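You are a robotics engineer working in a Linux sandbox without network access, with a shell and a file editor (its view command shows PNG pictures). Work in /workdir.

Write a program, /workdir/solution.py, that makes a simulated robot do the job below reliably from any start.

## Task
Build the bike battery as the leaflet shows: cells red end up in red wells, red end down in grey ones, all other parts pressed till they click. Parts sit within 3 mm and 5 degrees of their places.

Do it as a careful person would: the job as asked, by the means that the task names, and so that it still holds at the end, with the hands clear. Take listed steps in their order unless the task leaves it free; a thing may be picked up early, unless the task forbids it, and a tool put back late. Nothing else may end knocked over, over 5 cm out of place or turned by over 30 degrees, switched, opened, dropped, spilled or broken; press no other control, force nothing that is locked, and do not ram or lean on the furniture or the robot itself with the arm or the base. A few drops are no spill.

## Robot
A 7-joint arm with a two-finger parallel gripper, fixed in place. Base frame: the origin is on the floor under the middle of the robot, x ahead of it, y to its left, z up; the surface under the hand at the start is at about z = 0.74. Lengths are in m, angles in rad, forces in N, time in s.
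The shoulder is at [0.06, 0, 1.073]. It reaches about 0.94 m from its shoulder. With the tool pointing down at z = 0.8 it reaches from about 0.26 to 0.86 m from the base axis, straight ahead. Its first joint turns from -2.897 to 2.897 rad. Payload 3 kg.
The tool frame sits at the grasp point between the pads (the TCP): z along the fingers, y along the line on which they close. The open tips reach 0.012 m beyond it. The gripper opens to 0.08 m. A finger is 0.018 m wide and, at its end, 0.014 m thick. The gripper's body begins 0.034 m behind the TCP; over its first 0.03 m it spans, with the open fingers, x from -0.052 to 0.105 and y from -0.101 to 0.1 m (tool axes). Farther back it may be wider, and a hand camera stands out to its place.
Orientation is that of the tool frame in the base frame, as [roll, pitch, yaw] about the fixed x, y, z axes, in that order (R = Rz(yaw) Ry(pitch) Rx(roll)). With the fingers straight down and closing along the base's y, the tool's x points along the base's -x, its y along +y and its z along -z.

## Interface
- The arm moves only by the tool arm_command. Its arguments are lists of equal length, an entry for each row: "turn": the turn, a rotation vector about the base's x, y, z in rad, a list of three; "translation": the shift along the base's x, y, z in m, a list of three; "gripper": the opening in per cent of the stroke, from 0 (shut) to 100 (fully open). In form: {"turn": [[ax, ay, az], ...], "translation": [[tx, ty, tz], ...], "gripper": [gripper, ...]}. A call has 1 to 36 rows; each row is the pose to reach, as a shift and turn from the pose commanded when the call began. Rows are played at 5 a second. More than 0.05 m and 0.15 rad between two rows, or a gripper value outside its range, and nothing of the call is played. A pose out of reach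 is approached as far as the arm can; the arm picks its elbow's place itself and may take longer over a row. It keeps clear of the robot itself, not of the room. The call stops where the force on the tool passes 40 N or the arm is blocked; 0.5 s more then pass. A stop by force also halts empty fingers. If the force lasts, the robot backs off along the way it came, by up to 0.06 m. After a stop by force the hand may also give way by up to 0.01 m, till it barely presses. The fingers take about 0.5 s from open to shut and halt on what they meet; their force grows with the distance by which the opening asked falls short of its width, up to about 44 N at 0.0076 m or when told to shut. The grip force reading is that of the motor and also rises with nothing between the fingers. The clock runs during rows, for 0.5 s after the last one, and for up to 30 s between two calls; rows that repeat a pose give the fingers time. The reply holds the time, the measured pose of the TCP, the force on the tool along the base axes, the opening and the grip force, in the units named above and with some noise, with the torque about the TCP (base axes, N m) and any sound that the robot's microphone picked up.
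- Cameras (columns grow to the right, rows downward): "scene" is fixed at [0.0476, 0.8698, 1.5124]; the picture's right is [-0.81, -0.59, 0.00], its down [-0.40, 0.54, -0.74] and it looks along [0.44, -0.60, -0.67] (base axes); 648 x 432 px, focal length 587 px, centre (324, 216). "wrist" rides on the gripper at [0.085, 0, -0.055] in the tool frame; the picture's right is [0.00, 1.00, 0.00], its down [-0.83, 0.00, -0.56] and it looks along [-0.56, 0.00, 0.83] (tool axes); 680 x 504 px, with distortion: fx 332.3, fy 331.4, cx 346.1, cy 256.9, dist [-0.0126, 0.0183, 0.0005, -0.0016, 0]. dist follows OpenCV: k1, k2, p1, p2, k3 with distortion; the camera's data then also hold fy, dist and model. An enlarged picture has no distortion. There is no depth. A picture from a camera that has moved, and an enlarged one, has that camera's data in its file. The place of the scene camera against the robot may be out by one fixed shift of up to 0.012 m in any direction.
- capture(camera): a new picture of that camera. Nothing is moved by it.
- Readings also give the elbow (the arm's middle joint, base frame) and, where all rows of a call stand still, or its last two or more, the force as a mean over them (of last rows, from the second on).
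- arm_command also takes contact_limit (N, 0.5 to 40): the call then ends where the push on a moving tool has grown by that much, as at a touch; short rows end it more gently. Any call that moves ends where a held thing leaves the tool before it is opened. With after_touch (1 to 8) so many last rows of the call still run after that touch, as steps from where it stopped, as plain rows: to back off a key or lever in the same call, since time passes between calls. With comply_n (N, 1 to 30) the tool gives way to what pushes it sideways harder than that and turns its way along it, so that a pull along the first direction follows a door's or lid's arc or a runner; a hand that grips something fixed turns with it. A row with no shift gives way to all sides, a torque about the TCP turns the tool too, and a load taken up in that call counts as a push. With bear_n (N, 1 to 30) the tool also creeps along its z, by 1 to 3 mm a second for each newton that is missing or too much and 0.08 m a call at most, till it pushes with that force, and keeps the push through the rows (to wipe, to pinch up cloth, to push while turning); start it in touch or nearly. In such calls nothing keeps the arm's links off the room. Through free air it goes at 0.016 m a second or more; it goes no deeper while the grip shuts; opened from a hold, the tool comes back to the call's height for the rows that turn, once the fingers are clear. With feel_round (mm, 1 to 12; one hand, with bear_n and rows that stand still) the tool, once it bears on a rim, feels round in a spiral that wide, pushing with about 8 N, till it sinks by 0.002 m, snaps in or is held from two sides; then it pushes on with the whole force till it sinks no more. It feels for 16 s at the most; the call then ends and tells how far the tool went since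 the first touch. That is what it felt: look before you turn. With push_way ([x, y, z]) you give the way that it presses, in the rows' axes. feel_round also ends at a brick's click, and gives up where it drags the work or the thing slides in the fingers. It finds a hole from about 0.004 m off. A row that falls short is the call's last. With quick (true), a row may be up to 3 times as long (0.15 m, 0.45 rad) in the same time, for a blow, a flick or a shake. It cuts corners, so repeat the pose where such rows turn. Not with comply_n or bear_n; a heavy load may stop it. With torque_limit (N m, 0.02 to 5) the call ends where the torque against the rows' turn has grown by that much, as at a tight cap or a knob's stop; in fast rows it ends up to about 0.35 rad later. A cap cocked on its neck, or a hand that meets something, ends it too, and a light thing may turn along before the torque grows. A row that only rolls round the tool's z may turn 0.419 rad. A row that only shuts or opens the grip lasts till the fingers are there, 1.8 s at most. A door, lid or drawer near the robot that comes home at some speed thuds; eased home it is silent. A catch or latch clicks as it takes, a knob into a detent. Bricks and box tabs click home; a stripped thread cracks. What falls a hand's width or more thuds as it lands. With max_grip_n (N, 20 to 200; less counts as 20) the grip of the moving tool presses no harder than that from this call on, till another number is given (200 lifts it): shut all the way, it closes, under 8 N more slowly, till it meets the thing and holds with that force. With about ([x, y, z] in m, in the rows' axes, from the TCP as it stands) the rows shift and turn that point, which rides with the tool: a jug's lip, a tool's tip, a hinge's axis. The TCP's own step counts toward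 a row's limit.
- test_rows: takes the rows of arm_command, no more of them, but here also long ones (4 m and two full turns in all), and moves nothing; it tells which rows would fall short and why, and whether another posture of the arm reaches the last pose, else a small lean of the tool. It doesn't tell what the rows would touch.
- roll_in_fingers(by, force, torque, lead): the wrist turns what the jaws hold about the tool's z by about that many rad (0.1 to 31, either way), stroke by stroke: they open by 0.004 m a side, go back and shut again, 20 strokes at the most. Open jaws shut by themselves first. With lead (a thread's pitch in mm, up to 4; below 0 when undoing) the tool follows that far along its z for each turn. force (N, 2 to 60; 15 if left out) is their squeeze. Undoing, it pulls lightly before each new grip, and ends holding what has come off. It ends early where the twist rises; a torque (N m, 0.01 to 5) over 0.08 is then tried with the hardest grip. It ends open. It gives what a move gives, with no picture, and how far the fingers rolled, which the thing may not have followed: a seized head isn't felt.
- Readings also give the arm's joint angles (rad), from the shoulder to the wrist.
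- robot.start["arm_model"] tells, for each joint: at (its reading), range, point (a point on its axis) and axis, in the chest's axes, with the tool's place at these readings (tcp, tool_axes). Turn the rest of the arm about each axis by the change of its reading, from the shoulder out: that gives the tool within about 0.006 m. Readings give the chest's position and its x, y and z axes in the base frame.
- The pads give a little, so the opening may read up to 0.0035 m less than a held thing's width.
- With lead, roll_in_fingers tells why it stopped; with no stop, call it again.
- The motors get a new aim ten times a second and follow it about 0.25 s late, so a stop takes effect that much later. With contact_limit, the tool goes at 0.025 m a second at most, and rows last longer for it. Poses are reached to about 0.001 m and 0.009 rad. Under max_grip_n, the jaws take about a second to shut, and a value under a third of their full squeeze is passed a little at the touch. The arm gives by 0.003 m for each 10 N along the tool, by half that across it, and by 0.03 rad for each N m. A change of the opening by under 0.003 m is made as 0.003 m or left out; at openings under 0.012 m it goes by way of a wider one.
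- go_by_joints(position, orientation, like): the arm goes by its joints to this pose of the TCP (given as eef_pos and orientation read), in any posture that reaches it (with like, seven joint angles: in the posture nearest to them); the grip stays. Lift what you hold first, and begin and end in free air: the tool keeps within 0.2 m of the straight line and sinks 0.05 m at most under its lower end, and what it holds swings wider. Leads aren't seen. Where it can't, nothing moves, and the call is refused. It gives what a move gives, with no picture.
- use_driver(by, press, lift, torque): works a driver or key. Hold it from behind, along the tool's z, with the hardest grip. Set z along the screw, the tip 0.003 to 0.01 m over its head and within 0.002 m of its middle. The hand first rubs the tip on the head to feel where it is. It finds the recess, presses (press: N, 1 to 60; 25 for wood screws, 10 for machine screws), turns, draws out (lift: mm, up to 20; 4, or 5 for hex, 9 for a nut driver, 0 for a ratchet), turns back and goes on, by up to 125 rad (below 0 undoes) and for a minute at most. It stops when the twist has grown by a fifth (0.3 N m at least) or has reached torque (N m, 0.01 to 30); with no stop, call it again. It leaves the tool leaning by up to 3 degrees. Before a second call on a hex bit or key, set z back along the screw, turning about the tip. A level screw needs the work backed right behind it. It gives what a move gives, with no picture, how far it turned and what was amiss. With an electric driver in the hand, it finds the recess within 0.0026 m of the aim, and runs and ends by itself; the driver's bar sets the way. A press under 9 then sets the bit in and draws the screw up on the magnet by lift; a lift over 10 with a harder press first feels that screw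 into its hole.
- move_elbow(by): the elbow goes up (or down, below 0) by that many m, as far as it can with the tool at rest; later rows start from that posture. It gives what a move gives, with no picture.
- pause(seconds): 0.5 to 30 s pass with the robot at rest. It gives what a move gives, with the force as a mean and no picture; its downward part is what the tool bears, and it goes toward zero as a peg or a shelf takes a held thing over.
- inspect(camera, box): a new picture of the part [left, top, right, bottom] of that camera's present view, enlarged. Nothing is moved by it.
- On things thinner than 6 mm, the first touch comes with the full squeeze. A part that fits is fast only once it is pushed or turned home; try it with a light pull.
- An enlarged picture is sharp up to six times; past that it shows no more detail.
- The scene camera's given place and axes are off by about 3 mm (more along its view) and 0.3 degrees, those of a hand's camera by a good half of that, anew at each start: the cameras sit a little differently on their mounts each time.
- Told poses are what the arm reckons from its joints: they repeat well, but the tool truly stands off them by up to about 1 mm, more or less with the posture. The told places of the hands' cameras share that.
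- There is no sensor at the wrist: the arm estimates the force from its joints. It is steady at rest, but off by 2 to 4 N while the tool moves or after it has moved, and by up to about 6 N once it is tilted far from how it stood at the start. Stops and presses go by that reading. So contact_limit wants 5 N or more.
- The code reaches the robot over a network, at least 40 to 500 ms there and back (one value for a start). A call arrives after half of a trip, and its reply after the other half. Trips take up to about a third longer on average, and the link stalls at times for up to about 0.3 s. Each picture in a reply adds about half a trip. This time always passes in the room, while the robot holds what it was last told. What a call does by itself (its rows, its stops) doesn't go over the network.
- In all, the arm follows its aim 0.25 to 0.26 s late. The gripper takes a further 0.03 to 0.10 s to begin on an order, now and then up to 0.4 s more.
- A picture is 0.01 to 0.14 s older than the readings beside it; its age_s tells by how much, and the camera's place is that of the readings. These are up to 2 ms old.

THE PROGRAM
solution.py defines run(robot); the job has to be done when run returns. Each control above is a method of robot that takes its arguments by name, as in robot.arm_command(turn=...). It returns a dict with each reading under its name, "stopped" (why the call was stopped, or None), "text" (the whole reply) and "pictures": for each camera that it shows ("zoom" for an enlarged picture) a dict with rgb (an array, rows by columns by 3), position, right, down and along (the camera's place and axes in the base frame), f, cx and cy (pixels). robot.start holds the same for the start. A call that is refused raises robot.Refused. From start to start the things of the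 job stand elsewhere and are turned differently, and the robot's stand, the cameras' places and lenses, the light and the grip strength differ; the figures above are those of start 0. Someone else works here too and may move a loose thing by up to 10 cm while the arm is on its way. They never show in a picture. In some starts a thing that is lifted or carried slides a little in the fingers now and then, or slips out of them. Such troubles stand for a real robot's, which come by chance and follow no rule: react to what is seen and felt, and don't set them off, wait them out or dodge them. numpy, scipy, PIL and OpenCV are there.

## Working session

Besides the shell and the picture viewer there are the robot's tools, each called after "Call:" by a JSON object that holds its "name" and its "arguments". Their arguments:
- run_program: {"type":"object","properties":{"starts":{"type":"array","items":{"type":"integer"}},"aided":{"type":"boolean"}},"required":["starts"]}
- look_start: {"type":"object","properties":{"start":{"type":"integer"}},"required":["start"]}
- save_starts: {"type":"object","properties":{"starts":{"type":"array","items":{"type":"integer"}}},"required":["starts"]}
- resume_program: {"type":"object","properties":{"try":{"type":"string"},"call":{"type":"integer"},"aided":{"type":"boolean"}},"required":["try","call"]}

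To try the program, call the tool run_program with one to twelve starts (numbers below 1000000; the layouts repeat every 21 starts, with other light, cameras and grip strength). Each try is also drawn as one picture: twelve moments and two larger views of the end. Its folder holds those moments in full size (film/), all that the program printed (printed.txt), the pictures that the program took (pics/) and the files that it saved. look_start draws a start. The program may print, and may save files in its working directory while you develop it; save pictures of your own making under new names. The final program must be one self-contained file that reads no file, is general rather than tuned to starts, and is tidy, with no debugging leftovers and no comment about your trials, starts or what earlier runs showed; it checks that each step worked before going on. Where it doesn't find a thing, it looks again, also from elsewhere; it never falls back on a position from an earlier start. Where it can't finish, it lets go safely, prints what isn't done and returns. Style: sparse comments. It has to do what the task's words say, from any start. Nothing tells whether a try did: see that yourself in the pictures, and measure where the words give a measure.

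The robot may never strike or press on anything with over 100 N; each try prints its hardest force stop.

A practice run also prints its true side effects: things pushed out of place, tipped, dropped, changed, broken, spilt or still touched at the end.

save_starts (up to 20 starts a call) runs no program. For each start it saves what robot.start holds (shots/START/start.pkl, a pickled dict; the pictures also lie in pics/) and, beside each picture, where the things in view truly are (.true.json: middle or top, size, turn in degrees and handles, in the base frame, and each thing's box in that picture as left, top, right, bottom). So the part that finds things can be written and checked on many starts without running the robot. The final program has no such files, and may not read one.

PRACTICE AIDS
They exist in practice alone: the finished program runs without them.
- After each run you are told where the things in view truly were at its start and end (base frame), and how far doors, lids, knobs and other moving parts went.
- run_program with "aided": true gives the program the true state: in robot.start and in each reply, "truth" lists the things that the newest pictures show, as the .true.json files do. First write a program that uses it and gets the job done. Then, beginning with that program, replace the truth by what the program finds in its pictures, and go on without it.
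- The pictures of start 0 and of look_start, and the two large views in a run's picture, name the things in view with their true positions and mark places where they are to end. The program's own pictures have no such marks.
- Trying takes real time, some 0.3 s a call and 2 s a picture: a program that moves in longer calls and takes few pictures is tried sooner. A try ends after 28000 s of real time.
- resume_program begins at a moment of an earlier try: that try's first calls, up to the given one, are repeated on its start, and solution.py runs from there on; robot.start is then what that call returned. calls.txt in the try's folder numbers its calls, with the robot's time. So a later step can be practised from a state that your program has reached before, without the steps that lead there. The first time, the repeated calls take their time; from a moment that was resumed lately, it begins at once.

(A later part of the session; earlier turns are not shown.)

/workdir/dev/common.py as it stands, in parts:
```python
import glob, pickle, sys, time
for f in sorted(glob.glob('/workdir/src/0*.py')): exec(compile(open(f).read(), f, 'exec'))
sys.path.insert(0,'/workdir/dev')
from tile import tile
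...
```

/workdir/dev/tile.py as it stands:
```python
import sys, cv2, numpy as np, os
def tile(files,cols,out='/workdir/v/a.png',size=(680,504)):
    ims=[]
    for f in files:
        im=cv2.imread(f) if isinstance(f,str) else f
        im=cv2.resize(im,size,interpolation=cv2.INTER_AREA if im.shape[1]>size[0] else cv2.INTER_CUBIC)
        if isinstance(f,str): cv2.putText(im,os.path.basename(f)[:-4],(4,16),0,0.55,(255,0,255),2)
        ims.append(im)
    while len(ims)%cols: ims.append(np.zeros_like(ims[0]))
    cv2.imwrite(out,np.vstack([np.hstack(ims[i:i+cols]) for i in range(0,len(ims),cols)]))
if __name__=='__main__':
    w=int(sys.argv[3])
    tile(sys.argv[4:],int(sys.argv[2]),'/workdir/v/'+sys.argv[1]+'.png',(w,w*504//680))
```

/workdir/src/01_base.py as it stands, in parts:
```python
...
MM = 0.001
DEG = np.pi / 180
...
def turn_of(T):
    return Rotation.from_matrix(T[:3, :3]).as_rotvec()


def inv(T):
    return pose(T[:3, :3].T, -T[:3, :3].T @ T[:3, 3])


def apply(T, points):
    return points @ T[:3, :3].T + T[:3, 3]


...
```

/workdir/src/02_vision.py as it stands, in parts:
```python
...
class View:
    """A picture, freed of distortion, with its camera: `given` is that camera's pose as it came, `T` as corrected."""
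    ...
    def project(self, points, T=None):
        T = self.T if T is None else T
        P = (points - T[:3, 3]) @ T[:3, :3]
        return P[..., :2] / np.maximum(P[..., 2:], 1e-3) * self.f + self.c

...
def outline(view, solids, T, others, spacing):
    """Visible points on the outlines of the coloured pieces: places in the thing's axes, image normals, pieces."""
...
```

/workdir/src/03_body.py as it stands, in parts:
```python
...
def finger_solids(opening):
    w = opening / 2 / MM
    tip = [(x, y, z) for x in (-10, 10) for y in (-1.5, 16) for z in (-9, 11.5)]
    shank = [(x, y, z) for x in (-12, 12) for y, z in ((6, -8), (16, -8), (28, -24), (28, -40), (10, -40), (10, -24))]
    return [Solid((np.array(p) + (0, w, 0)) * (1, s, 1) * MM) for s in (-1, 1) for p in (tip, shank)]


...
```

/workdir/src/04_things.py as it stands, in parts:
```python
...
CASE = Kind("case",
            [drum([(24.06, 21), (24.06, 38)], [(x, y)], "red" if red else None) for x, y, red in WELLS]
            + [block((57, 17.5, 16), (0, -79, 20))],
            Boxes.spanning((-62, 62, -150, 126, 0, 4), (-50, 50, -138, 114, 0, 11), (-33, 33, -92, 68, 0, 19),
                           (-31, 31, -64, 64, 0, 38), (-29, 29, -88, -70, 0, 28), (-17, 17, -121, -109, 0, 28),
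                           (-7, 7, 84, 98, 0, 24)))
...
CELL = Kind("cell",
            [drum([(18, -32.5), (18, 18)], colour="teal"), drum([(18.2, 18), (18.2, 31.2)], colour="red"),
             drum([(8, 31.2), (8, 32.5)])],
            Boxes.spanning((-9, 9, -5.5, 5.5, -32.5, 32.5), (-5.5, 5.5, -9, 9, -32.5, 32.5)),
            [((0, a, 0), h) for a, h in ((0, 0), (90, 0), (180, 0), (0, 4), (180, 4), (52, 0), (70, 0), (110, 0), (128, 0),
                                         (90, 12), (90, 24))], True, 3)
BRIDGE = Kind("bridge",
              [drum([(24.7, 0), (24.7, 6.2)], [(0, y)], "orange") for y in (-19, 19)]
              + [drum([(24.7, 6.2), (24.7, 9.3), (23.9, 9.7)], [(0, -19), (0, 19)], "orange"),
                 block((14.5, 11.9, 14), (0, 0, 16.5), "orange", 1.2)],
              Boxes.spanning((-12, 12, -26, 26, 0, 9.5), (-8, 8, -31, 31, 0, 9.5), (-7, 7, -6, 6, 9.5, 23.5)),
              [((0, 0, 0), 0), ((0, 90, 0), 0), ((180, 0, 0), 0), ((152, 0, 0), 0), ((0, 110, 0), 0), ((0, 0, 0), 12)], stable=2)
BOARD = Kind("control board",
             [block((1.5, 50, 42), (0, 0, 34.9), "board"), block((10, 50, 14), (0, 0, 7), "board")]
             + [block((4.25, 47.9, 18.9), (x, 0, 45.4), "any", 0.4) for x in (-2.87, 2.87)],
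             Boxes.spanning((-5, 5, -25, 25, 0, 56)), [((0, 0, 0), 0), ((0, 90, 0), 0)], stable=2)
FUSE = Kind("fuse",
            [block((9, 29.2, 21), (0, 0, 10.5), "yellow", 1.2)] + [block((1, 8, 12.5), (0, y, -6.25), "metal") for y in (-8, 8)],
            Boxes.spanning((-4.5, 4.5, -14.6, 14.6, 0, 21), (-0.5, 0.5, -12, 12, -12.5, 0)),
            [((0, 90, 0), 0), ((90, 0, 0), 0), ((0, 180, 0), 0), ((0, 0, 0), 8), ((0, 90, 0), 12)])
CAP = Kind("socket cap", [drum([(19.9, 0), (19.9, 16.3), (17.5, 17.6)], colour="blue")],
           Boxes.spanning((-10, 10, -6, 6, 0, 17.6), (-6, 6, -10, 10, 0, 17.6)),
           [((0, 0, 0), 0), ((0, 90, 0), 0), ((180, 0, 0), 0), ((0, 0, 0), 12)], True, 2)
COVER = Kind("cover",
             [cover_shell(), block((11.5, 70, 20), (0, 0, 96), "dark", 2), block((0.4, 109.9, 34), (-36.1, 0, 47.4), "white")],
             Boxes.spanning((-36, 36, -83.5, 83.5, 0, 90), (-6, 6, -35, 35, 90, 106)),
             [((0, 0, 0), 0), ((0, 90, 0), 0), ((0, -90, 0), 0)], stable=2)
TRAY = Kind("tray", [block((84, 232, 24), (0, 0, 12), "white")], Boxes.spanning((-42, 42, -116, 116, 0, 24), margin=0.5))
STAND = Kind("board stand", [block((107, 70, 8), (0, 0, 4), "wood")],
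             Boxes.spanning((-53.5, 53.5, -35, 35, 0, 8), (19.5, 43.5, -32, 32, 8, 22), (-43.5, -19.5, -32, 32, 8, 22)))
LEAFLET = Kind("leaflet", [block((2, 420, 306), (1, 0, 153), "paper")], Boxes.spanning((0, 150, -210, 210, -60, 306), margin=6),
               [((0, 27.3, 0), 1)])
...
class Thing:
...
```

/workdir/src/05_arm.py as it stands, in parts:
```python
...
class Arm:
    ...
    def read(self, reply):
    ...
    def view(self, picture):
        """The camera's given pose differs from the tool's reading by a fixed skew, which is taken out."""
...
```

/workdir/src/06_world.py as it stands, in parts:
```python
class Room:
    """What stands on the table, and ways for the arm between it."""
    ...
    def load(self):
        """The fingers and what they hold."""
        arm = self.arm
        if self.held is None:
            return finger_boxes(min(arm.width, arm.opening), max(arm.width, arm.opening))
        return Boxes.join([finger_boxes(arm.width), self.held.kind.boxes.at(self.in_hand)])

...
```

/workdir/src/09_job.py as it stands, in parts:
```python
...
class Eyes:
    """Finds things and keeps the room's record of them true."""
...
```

View /workdir/runs/013_start0/film.png

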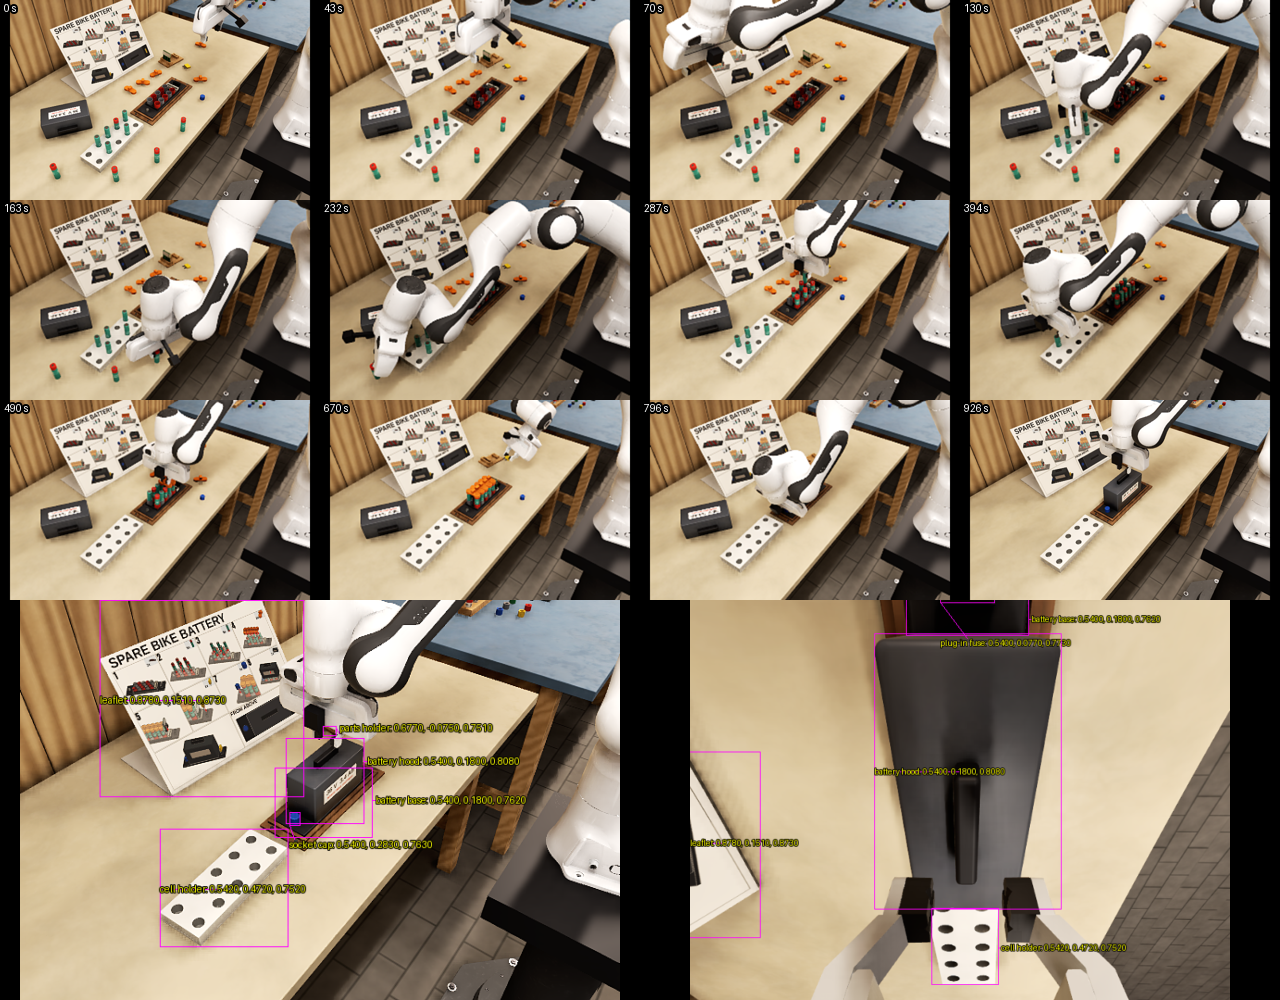

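```bash
cd /workdir; for s in 0 2; do echo == $s; grep -v -E "^\.$|wide|close|press [0-9].* 0$|stopped in row .*touch row|grip [0-9]" runs/013_start$s/printed.txt | cut -c1-170 | awk 'NR>1' | tail -n +38 | head -78; done
```

```text
== 0
  [160] hand moved [ 0.55  0.14 -0.38 -0.04 -3.03  0.  ] share 0.59 like 0.79
  [162] hand moved [-1.06  0.05  1.41  0.11 -2.02 -0.03] share 0.56 like 0.81
  [162] case [-0.31  0.52  0.31  0.    0.   -0.03] share 0.81
  [166] touch [ 0.33 -0.64 -0.01  0.29  0.17 -0.2 ] [-0.6  1.2  1.4]
[168] t=327 PLAN a cell, red end down 1.2 w18 t0o8>t0o3 home=True from [ 25.74 280.76  36.5 ]
  [179] hand moved [ 0.62  0.21 -0.41 -0.26 -2.96 -0.02] share 0.53 like 0.85
  [181] hand moved [-1.37  0.25  1.82 -0.82 -1.9   0.03] share 0.59 like 0.92
  [181] case [-0.06  0.39  0.41  0.    0.   -0.06] share 0.78
  [185] touch [ 0.13 -0.15 -0.01  0.17 -0.   -0.25] [-0.9  0.1  2. ]
[187] t=358 PLAN a cell, red end down 1.2 w18 t0o8>t0o3 home=True from [-24.26 326.74  36.5 ]
  [198] hand moved [ 0.53  0.25 -0.46 -0.34 -3.07 -0.01] share 0.72 like 0.94
  [200] hand moved [ 1.16  0.21 -1.46 -0.47 -2.62 -0.01] share 0.58 like 0.91
  [200] case [-0.5   0.45  0.21  0.    0.    0.01] share 0.77
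  [204] touch [ 0.2  -0.42  0.39 -0.    0.11  0.13] [ 0.  -0.3  1.4]
[206] t=390 PLAN a cell, red end down 1.2 w18 t0o8>t0o3 home=True from [ 23.68 328.55  36.5 ]
  [217] hand moved [ 0.22  0.12 -0.39  0.36 -2.87 -0.03] share 0.58 like 0.89
  [219] hand moved [-1.67 -0.01  1.75 -0.38 -2.07  0.  ] share 0.61 like 0.91
  [219] case [-0.19  0.63  0.54  0.    0.   -0.09] share 0.63
  [223] touch [ 0.12 -0.42  0.06 -0.11  0.   -0.13] [ 0.1 -0.6  0.8]
[225] t=422 PLAN a bridge 0.0 w12 t0o8>t0o8 home=True from [135.28 -45.56   0.  ]
  [236] hand moved [ 0.22  0.17 -0.2  -0.26 -0.34 -0.1 ] share 0.90 like 0.98
  [238] hand moved [ 0.01  0.15 -0.01  0.24 -0.51  0.32] share 0.91 like 0.92
  [238] case [-0.29  0.47  0.33  0.    0.    0.04] share 0.63
  [242] touch [ 0.43 -0.03  0.78  0.34 -0.02 -0.14] [0.2 0.4 1.2]
    [246] arm_command {} at [  0.02 -51.18  95.73] F [-2.2 -0.9 20.7] w 11.2 | heard: snap
  [246] press -0.3215610809629261 [-2.23 -0.86 20.73] 1
[249] t=457 PLAN a bridge 0.0 w12 t0o8>t0o8 home=True from [146.12  27.62   0.  ]
  [260] hand moved [ 0.18  0.31 -0.44 -0.21 -0.56 -0.03] share 1.00 like 0.96
  [262] hand moved [ 0.03  0.31 -0.17  0.12 -0.22  0.32] share 0.90 like 0.94
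  [262] case [-0.85 -0.12  0.13  0.    0.   -0.01] share 0.62
  [266] touch [-0.18  0.31  1.24  0.22  0.3   0.27] [0.7 1.4 1.7]
    [270] arm_command {} at [ -0.36 -25.78  96.13] F [-5.2  1.8 21. ] w 11.2 | heard: snap
  [270] press -0.1572712603653521 [-5.2   1.89 20.74] 1
[273] t=493 PLAN a bridge 0.6 w12 t15o8>t15o8 home=True from [ 128.28 -132.58    0.  ]
  [284] hand moved [-1.75  0.21 -0.06 -0.22  0.98 -0.22] share 0.85 like 0.55
  [286] hand moved [-1.64  0.2  -0.19  0.04  0.67  0.03] share 0.87 like 0.99
  [286] case [ 0.29 -0.21 -0.04  0.    0.   -0.01] share 0.48
  [289] touch [ 0.74  0.25  1.1   0.13 -0.16  0.07] [-1.1  0.3  2.2]
    [293] arm_command {} at [ 0.76 -0.88 97.53] F [-6.7 -0.9 21.2] w 11.2 | heard: snap
  [293] press -0.19804161513336815 [-6.12 -0.59 20.68] 1
[296] t=530 PLAN a bridge 0.0 w12 t0o8>t0o8 home=True from [ -59.15 -218.74    0.  ]
  [307] hand moved [-0.01  0.25 -0.05 -0.23 -0.02 -0.23] share 0.91 like 0.85
  [309] hand moved [ 0.01  0.23 -0.11  0.24 -0.12  0.15] share 0.90 like 0.94
  [309] case [0. 0. 0. 0. 0. 0.] share 0.00
  [313] touch [ 0.14  0.24  1.41 -0.05 -0.13  0.01] [-0.8  0.   1. ]
    [317] arm_command {} at [ 0.39 26.52 95.63] F [-5.1 -1.9 19.3] w 11.2 | heard: snap
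  [317] press 0.005370991491007615 [-5.31 -1.89 19.94] 1
[320] t=568 PLAN a bridge 0.0 w12 t0o8>t0o8 home=True from [  92.35 -481.66    0.  ]
    [323] go_by_joints {} at [  92.28 -481.96  102.43] F [ 0.   0.7 -1.4] w 28.2 | 
  [331] hand moved [-0.01  0.21 -0.4  -0.03 -0.05 -0.48] share 0.90 like 0.80
    [334] go_by_joints {} at [ -0.09  52.12 121.03] F [0.1 0.7 0. ] w 11.2 | 
  [335] hand moved [-0.06  0.22 -0.43  0.2  -0.36 -0.24] share 0.90 like 0.94
  [335] case [0. 0. 0. 0. 0. 0.] share 0.00
  [339] touch [ 0.29  0.    1.53 -0.27  0.27 -0.33] [-0.3  0.7  2.3]
    [344] arm_command {} at [ 0.71 52.12 95.83] F [-5.5 -1.5 24.1] w 11.2 | heard: snap
  [344] press 0.23065203207462126 [-5.31 -1.25 24.23] 1
[347] t=617 PLAN the control board 2.3 w50 t0o8>t0o8 home=True from [ 142.54 -237.56    8.  ]
  [358] hand moved [ 0.02 -0.21 -0.15  0.39 -0.7  -0.05] share 0.98 like 1.00
  [360] hand moved [-0.05 -0.24 -0.09  0.45 -0.68 -0.03] share 0.88 like 0.98
  [360] case [0. 0. 0. 0. 0. 0.] share 0.00
  [364] touch [-0.21  0.22  1.09 -0.07 -0.16  0.07] [-0.3  1.6  1.6]
    [367] arm_command {} at [  0.5  -78.48  68.13] F [-3.4  0.5 14.8] w 49.3 | heard: snap
  [367] press -0.008839721062245509 [-3.34  0.72 14.76] 1
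[370] t=652 PLAN the fuse 2.5 w29 t45o8>t45o8 home=True from [  48.18 -262.75    4.5 ]
  [380] hand moved [ 0.27  0.13 -0.27  0.06 -0.84 -0.11] share 0.81 like 0.90
  [383] hand moved [ 0.34  0.15 -0.2  -0.06  0.24 -0.02] share 0.61 like 0.67
  [383] case [0. 0. 0. 0. 0. 0.] share 0.00
  [387] touch [-0.21 -0.27  4.33 -0.23 -0.24 -0.29] [ 0.   1.7 -0.9]
    [390] arm_command {} at [   0.46 -125.68   43.93] F [0.5 3.3 9.4] w 28.2 | heard: snap
  [390] press 0.7297696321246798 [0.63 3.44 9.35] 1
no way was found to put the socket cap in its place
    [403] go_by_joints {} at [-118.46 -399.69  360.03] F [0.  0.4 0.2] w 79.9 | 
[413] t=755 PLAN the socket cap 1.2 w20 t23o8>t23o8 home=True from [-129.96 -114.33    0.  ]
  [425] hand moved [-0.62  0.26  0.53 -0.07 -1.66  0.  ] share 0.81 like 1.00
  [427] hand moved [-0.13  0.26  0.39 -0.08 -0.52 -0.01] share 0.46 like 0.12
  [427] case [0. 0. 0. 0. 0. 0.] share 0.00
  [431] touch [ 0.69  0.18  3.1  -0.11  0.16  0.12] [ 0.9 -1.2  1.4]
    [435] arm_command {} at [ 0.74 92.72 30.53] F [-1.5 -1.3 19.1] w 19.0 | heard: snap
== 2
  [174] hand moved [-0.06 -0.22  0.76 -0.85 -2.11 -0.02] share 0.50 like 0.91
  [174] case [-0.28  0.15  0.17  0.    0.    0.13] share 0.91
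  [178] touch [ 0.29 -0.63  0.53  0.08  0.08  0.03] [-1.4 -0.7 -0.5]
[180] t=320 PLAN a cell, red end down 1.2 w18 t0o8>t0o3 home=True from [-94.32 219.68  36.5 ]
  [191] hand moved [ 0.22  0.14  0.09 -0.16 -2.96 -0.02] share 0.44 like 0.80
  [193] hand moved [-1.73 -0.08  2.22  0.08 -1.77 -0.06] share 0.62 like 0.82
  [193] case [-0.02  0.39  0.61  0.    0.    0.23] share 0.78
  [197] touch [ 0.18  0.08  0.09 -0.12 -0.04 -0.1 ] [-1.   0.6 -1.8]
[199] t=345 PLAN a cell, red end down 1.2 w18 t0o8>t0o3 home=True from [-44.84 266.66  36.5 ]
  [210] hand moved [ 1.23  0.   -0.66  0.03 -3.1   0.  ] share 0.64 like 0.88
  [212] hand moved [-1.02  0.06  1.66 -0.66 -1.6   0.03] share 0.60 like 0.91
  [212] case [0.3  0.44 0.28 0.   0.   0.13] share 0.80
  [216] touch [-0.44 -0.41  0.12 -0.08 -0.08 -0.38] [-1.   0.  -1.5]
[218] t=371 PLAN a cell, red end down 1.2 w18 t0o8>t0o3 home=True from [-44.44 314.8   36.5 ]
  [228] hand moved [ 0.82 -0.01 -0.75 -0.41 -3.35 -0.03] share 0.64 like 0.81
  [230] hand moved [-1.98 -0.14  2.13  0.11 -1.53 -0.03] share 0.50 like 0.81
  [230] case [-0.01  0.71  0.46  0.    0.    0.21] share 0.75
  [234] touch [ 0.22 -0.15 -0.16  0.12  0.12  0.38] [-0.7  0.1 -1. ]
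[236] t=396 PLAN a cell, red end down 1.2 w18 t0o8>t0o3 home=True from [-92.92 315.71  36.5 ]
  [247] hand moved [ 0.67  0.18 -0.59 -0.16 -3.14 -0.02] share 0.45 like 0.89
  [249] hand moved [-0.74  0.12  1.03 -0.33 -2.49  0.  ] share 0.57 like 0.89
  [249] case [ 0.08  0.78  0.51  0.    0.   -0.01] share 0.61
  [253] touch [-0.    0.06 -0.01 -0.2  -0.2   0.07] [-1.4  0.5  3. ]
[255] t=422 PLAN a bridge 0.2 w12 t0o8>t0o8 home=True from [-108.44 -264.77    0.  ]
  [266] hand moved [ 0.51 -0.   -0.23  0.2  -0.13  0.23] share 0.90 like 0.94
  [268] hand moved [ 0.37  0.02 -0.18  0.15 -0.71  0.23] share 0.90 like 0.94
  [268] case [0.02 0.87 0.21 0.   0.   0.13] share 0.61
  [272] touch [ 0.13 -0.43  1.16 -0.12 -0.33 -0.02] [0.1 0.1 2. ]
    [274] arm_command {} at [ -0.31 -51.17  96.48] F [-2.9  0.3  9.7] w 11.3 | heard: snap
  [274] press 0.26098232676186317 [-2.06  0.46  9.73] 1
[277] t=448 PLAN a bridge 0.0 w12 t0o8>t0o8 home=True from [  59.   -367.15    0.  ]
    [279] go_by_joints {} at [  59.26 -367.1   102.58] F [-0.2  0.1 -1.9] w 28.3 | 
  [287] hand moved [ 0.5  -0.04 -0.39  0.1  -0.22  0.02] share 1.00 like 1.00
  [289] hand moved [ 0.24  0.01  3.07  0.03 -1.34  0.04] share 0.88 like 0.88
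[289] t=469 PLAN again 0.0 w12 t1o8>t1o8 home=True from [  0.  -26.   73.2]
  [291] hand moved [ 0.32  0.07  3.    0.03 -1.31  0.08] share 0.86 like 0.87
  [291] case [ 0.12  0.05  0.11  0.    0.   -0.  ] share 0.50
  [295] touch [ 0.71  0.07  1.6   0.06  0.08 -0.3 ] [-0.8  0.7  1. ]
    [297] arm_command {} at [  0.15 -24.72  99.38] F [-3.1  3.9  9.6] w 11.0 | heard: snap
  [297] press 0.10432526530513009 [-3.16  3.84  9.69] 1
[300] t=482 PLAN a bridge 0.0 w12 t0o8>t0o8 home=True from [-108.4  -380.59    0.  ]
  [311] hand moved [-0.23 -0.01 -0.14  0.09 -0.2  -0.03] share 1.00 like 1.00
  [313] hand moved [-0.45 -0.   -0.01  0.22 -0.76  0.08] share 0.89 like 0.93
  [313] case [0.24 0.18 0.1  0.   0.   0.  ] share 0.71
  [317] touch [ 0.67 -0.05  1.21 -0.02 -0.29 -0.06] [-2.5  3.1  2. ]
    [321] arm_command {} at [ 0.31  1.01 95.88] F [-5.   3.5 18.5] w 11.3 | heard: snap
  [321] press -0.19170379653498948 [-5.09  3.5  18.52] 1
[324] t=513 PLAN a bridge 0.6 w12 t15o8>t15o8 home=True from [ 276.27 -347.29    0.  ]
  [335] hand moved [-1.19 -0.02  0.18 -0.01 -0.79  0.04] share 1.00 like 0.98
    [337] go_by_joints {} at [  0.2   24.49 122.88] F [-0.2 -0.2 -1.8] w 11.0 | 
  [338] hand moved [-1.38 -0.06  0.49  0.41  0.25  0.2 ] share 0.90 like 0.90
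  [338] case [0. 0. 0. 0. 0. 0.] share 0.00
  [340] touch [-0.01  0.04  1.   -0.26 -0.07  0.25] [-0.8 -0.1 -0.6]
    [343] arm_command {} at [ 0.41 23.57 97.98] F [-2.   1.  12.2] w 11.0 | heard: snap
  [343] press -0.20325037520407552 [-1.97  1.03 12.13] 1
[346] t=544 PLAN a bridge 0.0 w12 t0o8>t0o8 home=True from [  77.01 -502.43    0.  ]
    [348] go_by_joints {} at [  76.72 -502.38  101.58] F [-0.7  0.4 -1.9] w 28.1 | 
  [358] hand moved [ 0.21  0.01 -0.42  0.06 -0.26  0.28] share 1.00 like 0.99
  [360] hand moved [ 0.24  0.05 -0.44  0.02  0.11  0.1 ] share 0.89 like 0.93
  [360] case [0. 0. 0. 0. 0. 0.] share 0.00
  [364] touch [ 0.02 -0.54  1.53 -0.   -0.42  0.02] [ 0.6  0.9 -0.8]
    [368] arm_command {} at [ 0.23 51.93 96.28] F [-3.4  2.1 17.2] w 11.3 | heard: snap
  [368] press 0.3349619227445171 [-3.35  2.2  17.4 ] 1
[371] t=577 PLAN the control board 2.3 w50 t0o8>t0o8 home=True from [ 163.04 -148.29    8.  ]
  [381] hand moved [-0.75 -0.07 -0.16  0.02 -0.88  0.07] share 0.98 like 1.00
  [383] hand moved [-0.81 -0.12 -0.14  0.03 -0.87  0.04] share 0.88 like 0.99
  [383] case [0. 0. 0. 0. 0. 0.] share 0.00
  [387] touch [-0.08  0.6   0.14  0.18 -0.24 -0.33] [-1.6  0.4 -5.1]
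[390] t=600 PLAN the fuse 3.1 w29 t15o8>t75o8 home=True from [  37.   -229.32    4.5 ]
  [401] hand moved [ 1.58  0.14  1.15 -0.23  1.54  0.03] share 0.54 like 0.07
  [404] hand moved [ 0.5  -0.01  1.61 -0.11  0.68  0.05] share 0.67 like 0.53
  [404] case [0. 0. 0. 0. 0. 0.] share 0.00
  [406] touch [ 0.27 -0.21 10.45  0.17  0.09  0.08] [-0.8 -0.2 -0.7]
  [409] hand moved [ 0.31 -0.02  1.63  0.02  0.28  0.08] share 0.68 like 0.51
  [409] case [0. 0. 0. 0. 0. 0.] share 0.00
  [413] touch [-0.06 -0.27  9.76  0.07  0.07 -0.09] [-1.5 -0.4 -0.5]
    [414] arm_command {'bear_n': 10, 'feel_round': 4, 'push_way': [0, 0, -1]} at [  -2.51 -129.51   47.78] F [-0.7  0.5 -1.5] w 28.1 | the tool went since the first touch
  [415] felt [-3.46  0.03  4.96  0.52 -1.82  0.57] [-0.8  1.   0.5]
```

```bash
cd /workdir; sed -n 1,40p dev/common.py; cat > dev/rec.py <<'EOF'
import glob,sys,pickle,time
for f in sorted(glob.glob('/workdir/src/0*.py')): exec(open(f).read())
np.set_printoptions(precision=2, suppress=True, linewidth=220)
sys.path.insert(0,'/workdir/dev'); from tile import tile
KINDS={k.name:k for k in (CASE,CELL,BRIDGE,BOARD,FUSE,CAP,COVER,TRAY,STAND,LEAFLET)}
def d6(A,B): return np.r_[(A[:3,3]-B[:3,3])/MM, turn_of(A@inv(B))/DEG]
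class NS: pass
def records(run,tags=None,kinds=None,ns=None):
    with open(f'/workdir/runs/{run}/fits.pkl','rb') as f:
        while True:
            try: r=pickle.load(f)
            except EOFError: return
            if tags and r['tag'] not in tags or kinds and r['things'][r['index']][0] not in kinds or ns and r['n'] not in ns: continue
            v=View.__new__(View); vars(v).update(r['view']); v.rgb=cv2.imdecode(v.png,1)/np.float32(255); v.scores={}; v.hidden=[(finger_solids(v.width),v.hand)]
            room=Room.__new__(Room); room.things=[]; room.table=r['table']; room.edges=r['edges']; room.in_hand=r['in_hand']; room.arm=None
            for n,x in r['things']:
                t=Thing(KINDS[n],None); vars(t).update(x); room.things.append(t)
            o=NS(); o.view=v; o.room=room; o.thing=room.things[r['index']]; room.held=o.thing if r['tag']=='hand' else None
            o.eyes=Eyes(room); o.eyes.case=r['case']; o.eyes.gripped=r['gripped']; o.n=r['n']; o.tag=r['tag']; o.run=run
            yield o
def draw(view,items,label='',gamma=0.8,scale=1):
    im=(view.rgb[...,::-1]**gamma*255).astype(np.uint8).copy()
    im=cv2.resize(im,None,fx=scale,fy=scale,interpolation=cv2.INTER_CUBIC)
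    for solids,T,col in items:
        p,_,_=outline(view,solids,T,(),5)
        for u in view.project(apply(T,p)): cv2.circle(im,tuple(((u+0.5)*scale-0.5).round().astype(int)),1,col,-1)
    cv2.putText(im,label,(4,20),0,0.7,(255,0,255),2)
    return im
EOF
cat > /tmp/a.py <<'EOF'
exec(open('/workdir/dev/rec.py').read())
ims=[]
for run,ns in (('013_start0',(160,162,425,427,458,460)),('013_start2',(401,404,465))):
    for o in records(run,('hand',),None,ns):
        ims.append(draw(o.view,[(o.thing.kind.solids,o.view.hand@o.eyes.gripped,(0,255,0))],f'{run[4:]} {o.n}'))
tile(ims,3,size=(600,445))
EOF
python /tmp/a.py
```

```text
import glob, pickle, sys, time
for f in sorted(glob.glob('/workdir/src/0*.py')): exec(compile(open(f).read(), f, 'exec'))
sys.path.insert(0,'/workdir/dev')
from tile import tile
np.set_printoptions(precision=2,suppress=True,linewidth=200)
def mkview(d, width=0.08, gains=np.ones(3)):
    G=d['given']
    v = View(dict(rgb=d['rgb'],f=d['f'][0],fy=d['f'][1],cx=d['c'][0]+.5,cy=d['c'][1]+.5,dist=d['dist'],down=G[:3,1],along=G[:3,2],position=G[:3,3]),gains)
    v.T,v.told,v.hand=d['T'],d['told'],d['hand']; v.width=width; v.hidden=[(finger_solids(width), v.hand)]
    return v
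def bgr(v): return np.ascontiguousarray((v.rgb[:,:,::-1]*255).clip(0,255).astype(np.uint8))
def draw(v,solids,T,others=(),im=None,col=(255,255,0)):
    if im is None: im=bgr(v)
    pts,n,k=outline(v,solids,T,others,3)
    for u in v.project(apply(T,pts)): cv2.circle(im,tuple(np.int32(u*16)),12,col,-1,cv2.LINE_AA,4)
    return im
def survey(s):
    d=glob.glob(f'/workdir/runs/00[89]_start{s}/log.pkl')[0]
    B,C,log=pickle.load(open(d,'rb'))
    V=[]
    for t,x in log:
        v=mkview(x,gains=balance(log[0][1]['rgb'])); v.tag=t; V.append(v)
    import os
    f=f'/workdir/dev/cal{s}.pkl'
    if not os.path.exists(f):
        for v in V: v.T=v.told
        pickle.dump(calibrate(V,B)[:2],open(f,'wb'))
    B,C=pickle.load(open(f,'rb'))
    for v in V: v.T=v.told@C
    return B,C,V
def truth(s):
    import json
    out=[]
    for f in glob.glob(f'/workdir/shots/{s}/pics/*.true.json'):
        for t in json.load(open(f))['things']:
            if not any(o['name']==t['name'] and o['centre']==t['centre'] for o in out): out.append(t)
    return out
def rect(v,T,xr,yr,z,res):
    xs=np.arange(xr[0],xr[1],res); ys=np.arange(yr[0],yr[1],res)
    G=np.stack(list(np.meshgrid(xs,ys,indexing='ij'))+[np.full((len(xs),len(ys)),z)],-1)*MM
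```

View /workdir/v/a.png

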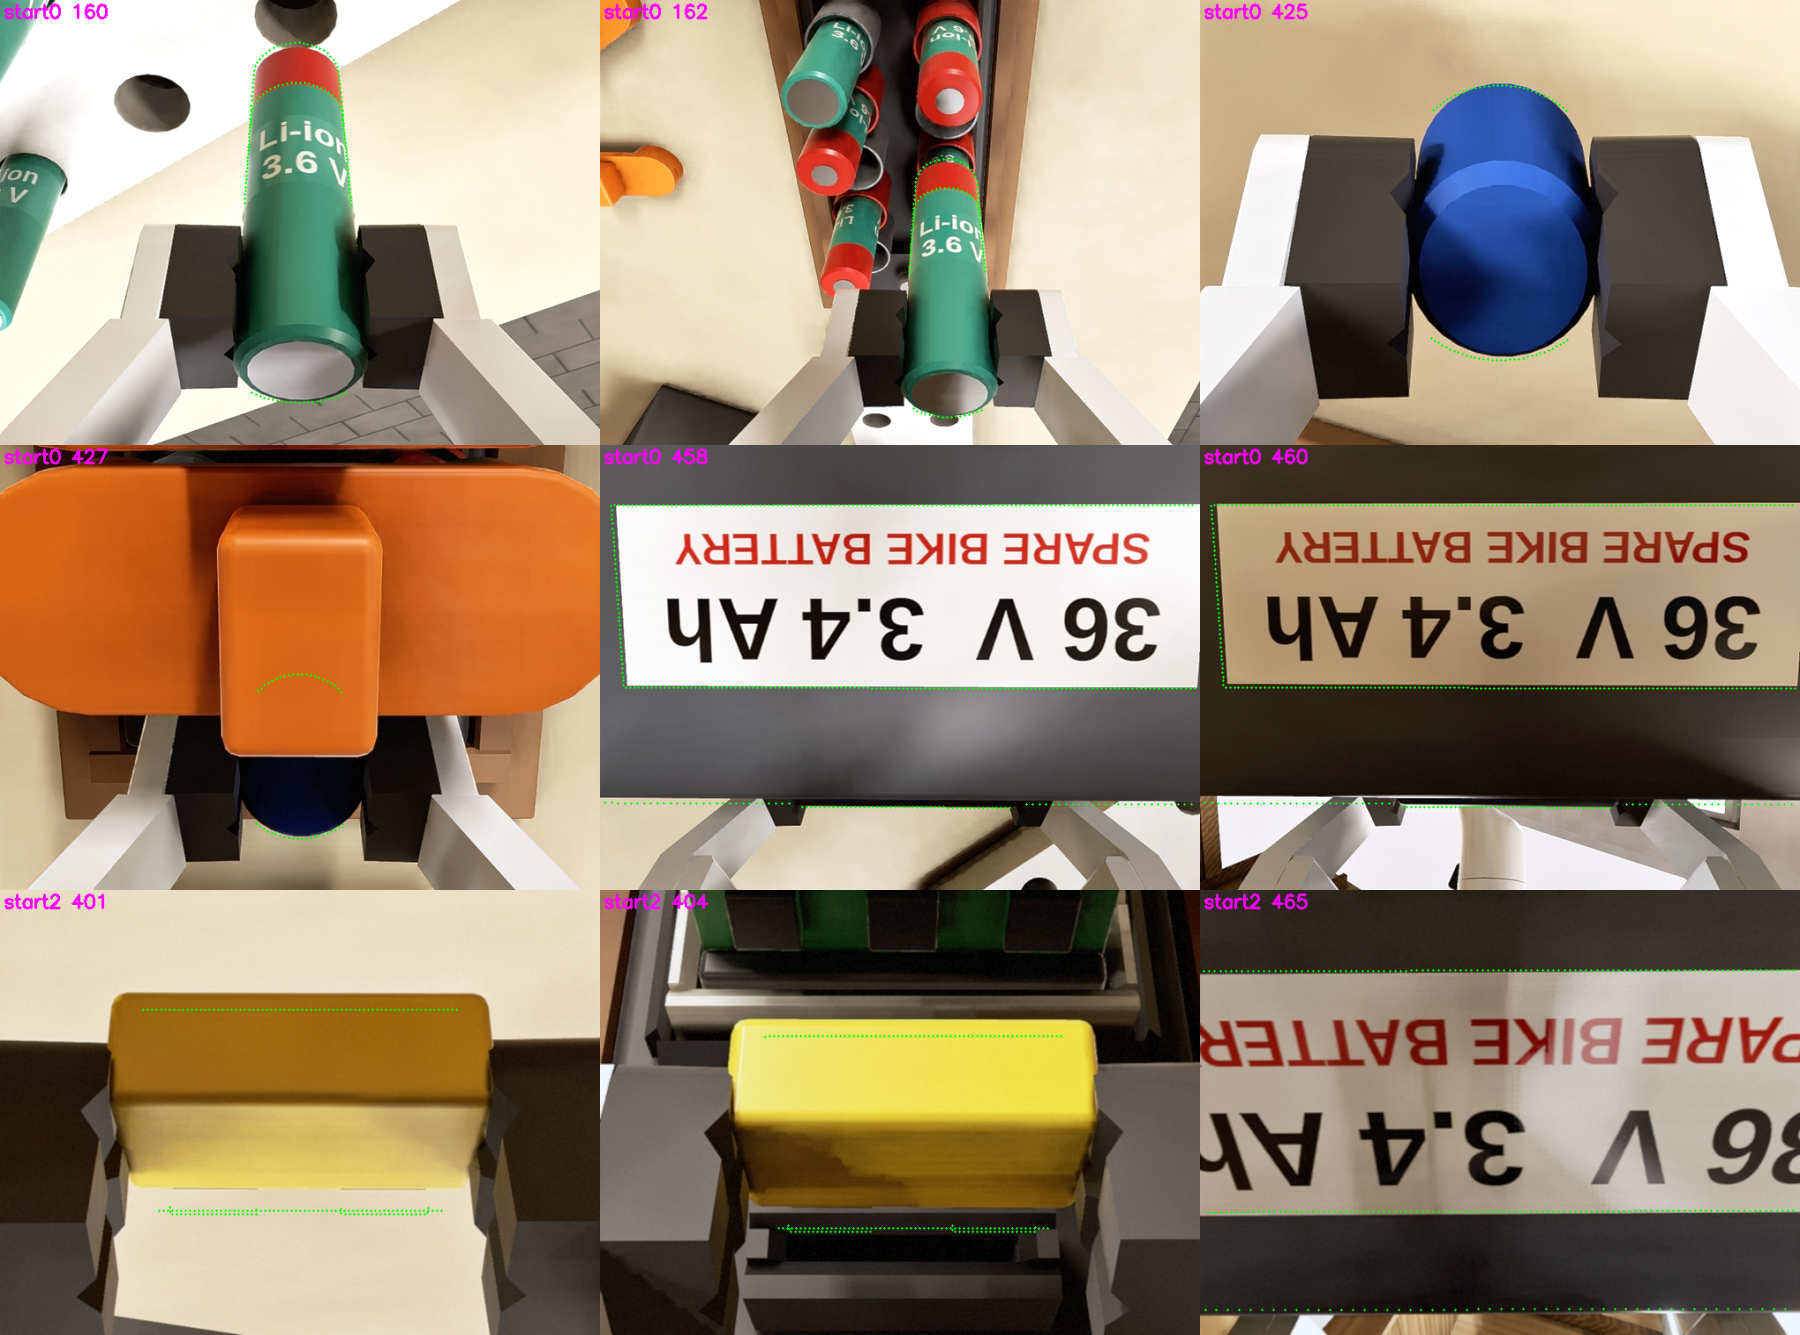

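```bash
cd /workdir; sed -n '/PLAN the fuse/,/PLAN the cover/p' runs/013_start2/printed.txt | cut -c1-200; cat > /tmp/a.py <<'EOF'
exec(open('/workdir/dev/rec.py').read())
ims=[]
def rectl(im,v,T,hx,hy,y,z,col):
    p=v.project(apply(T,np.array([[-hx,y-hy,z],[hx,y-hy,z],[hx,y+hy,z],[-hx,y+hy,z]])*MM))
    cv2.polylines(im,[np.int32(p*16)],True,col,1,cv2.LINE_AA,4)
for run,ns in (('013_start2',(393,395,404,409)),('013_start0',(380,383))):
    for o in records(run,None,('fuse',),ns):
        T=o.view.hand@o.room.in_hand if o.tag=='hand' else o.thing.T
        im=draw(o.view,[(o.thing.kind.solids,T,(0,255,0))],f'{run[4:]} {o.n}',0.55)
        rectl(im,o.view,o.eyes.case,14.3,3.3,-115,28,(255,255,0)); rectl(im,o.view,o.eyes.case,28.5,8.75,-79,28,(255,255,0))
        ims.append(im)
tile(ims,3,size=(640,474))
EOF
python /tmp/a.py
```

```text
[390] t=600 PLAN the fuse 3.1 w29 t15o8>t75o8 home=True from [  37.   -229.32    4.5 ]
  [392] wide fuse moved [-0.33  0.7   0.   -0.   -0.    0.39] share 0.72 like 0.83
  [394] close fuse moved [ 0.23  0.12  0.    0.    0.   -0.05] share 0.64 like 0.82
  [399] grip 28.099999999999998 45.8
  [401] hand moved [ 1.58  0.14  1.15 -0.23  1.54  0.03] share 0.54 like 0.07
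  [404] hand moved [ 0.5  -0.01  1.61 -0.11  0.68  0.05] share 0.67 like 0.53
  [404] case [0. 0. 0. 0. 0. 0.] share 0.00
    [406] arm_command {'contact_limit': 7} at [   0.39 -127.04   53.48] F [-0.8 -0.2 -0.7] w 28.1 | stopped in row 5: touch row's line, as far along as the tool got
  [406] touch [ 0.27 -0.21 10.45  0.17  0.09  0.08] [-0.8 -0.2 -0.7]
  [409] hand moved [ 0.31 -0.02  1.63  0.02  0.28  0.08] share 0.68 like 0.51
  [409] case [0. 0. 0. 0. 0. 0.] share 0.00
    [413] arm_command {'contact_limit': 7} at [   0.18 -127.4    52.88] F [-1.5 -0.4 -0.5] w 28.1 | stopped in row 5: touch row's line, as far along as the tool got
  [413] touch [-0.06 -0.27  9.76  0.07  0.07 -0.09] [-1.5 -0.4 -0.5]
    [414] arm_command {'bear_n': 10, 'feel_round': 4, 'push_way': [0, 0, -1]} at [  -2.51 -129.51   47.78] F [-0.7  0.5 -1.5] w 28.1 | the tool went since the first touch: [-0.0033, 0.0003, -0.0049] s
    [415] arm_command {'contact_limit': 7} at [  -2.44 -129.59   48.08] F [-0.8  1.   0.5] w 28.1 | stopped in row 3: touch row's line, as far along as the tool got
  [415] felt [-3.46  0.03  4.96  0.52 -1.82  0.57] [-0.8  1.   0.5]
  [416] press 4.757346235821694 [-2.27  1.45  7.19] 0
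  [417] press 3.757346235821693 [-3.15  1.68 11.41] 0
    [418] arm_command {} at [  -2.09 -129.37   43.08] F [-1.  -0.1  9.9] w 28.1 | heard: snap
  [418] press -0.04265376417822164 [-1.22  0.16 10.52] 1
[421] t=653 PLAN the socket cap 1.3 w20 t23o8>t23o8 home=True from [123.22 107.94   0.  ]
    [424] go_by_joints {} at [104.44 104.21 103.88] F [-0.2  0.6 -2.2] w 36.1 | 
  [425] wide socket cap moved [0.19 1.12 0.   0.   0.   0.  ] share 0.90 like 0.96
  [427] close socket cap moved [-0.33 -0.12  0.    0.    0.    0.  ] share 0.93 like 0.99
  [430] grip 17.3 9.0
  [432] hand moved [-0.71 -0.    0.08  0.01 -2.26  0.  ] share 1.00 like 0.48
    [434] go_by_joints {} at [-0.23 92.3  54.98] F [-0.6  0.9 -1.3] w 19.1 | 
  [435] hand moved [ 0.97 -0.02 -0.48  0.    1.63  0.01] share 0.50 like 0.44
  [435] case [0. 0. 0. 0. 0. 0.] share 0.00
    [437] arm_command {'contact_limit': 7} at [-0.3  92.66 38.38] F [-0.1  1.4 -0.6] w 19.1 | stopped in row 5: touch row's line, as far along as the tool got
  [437] touch [-0.03  0.41  8.4   0.08 -0.08 -0.35] [-0.1  1.4 -0.6]
  [440] hand moved [ 1.    0.   -0.5  -0.    1.61 -0.01] share 0.50 like 0.44
  [440] case [0. 0. 0. 0. 0. 0.] share 0.00
    [444] arm_command {'contact_limit': 7} at [ 0.55 92.8  38.78] F [ 0.3  1.  -1.5] w 19.1 | stopped in row 5: touch row's line, as far along as the tool got
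  [444] touch [ 0.67 -0.09  8.8  -0.   -0.16 -0.19] [ 0.3  1.  -1.5]
    [445] arm_command {'bear_n': 10, 'feel_round': 4, 'push_way': [0, 0, -1]} at [-1.08 91.88 31.38] F [-0.6 -1.7 -0.4] w 18.9 | the tool went since the first touch: [-0.0016, 0.0003, -0.0074] heard: 
    [446] arm_command {'contact_limit': 7} at [-1.08 91.88 31.38] F [-1.  -1.3 -0.1] w 18.9 | stopped in row 2: touch row's line, as far along as the tool got
  [446] felt [-1.13  0.41  1.4   0.04  0.04  0.08] [-1.  -1.3 -0.1]
[449] t=701 PLAN the cover 5.4 w70 t15o5>t75o5 home=False from [193.89 275.34  35.95]
```

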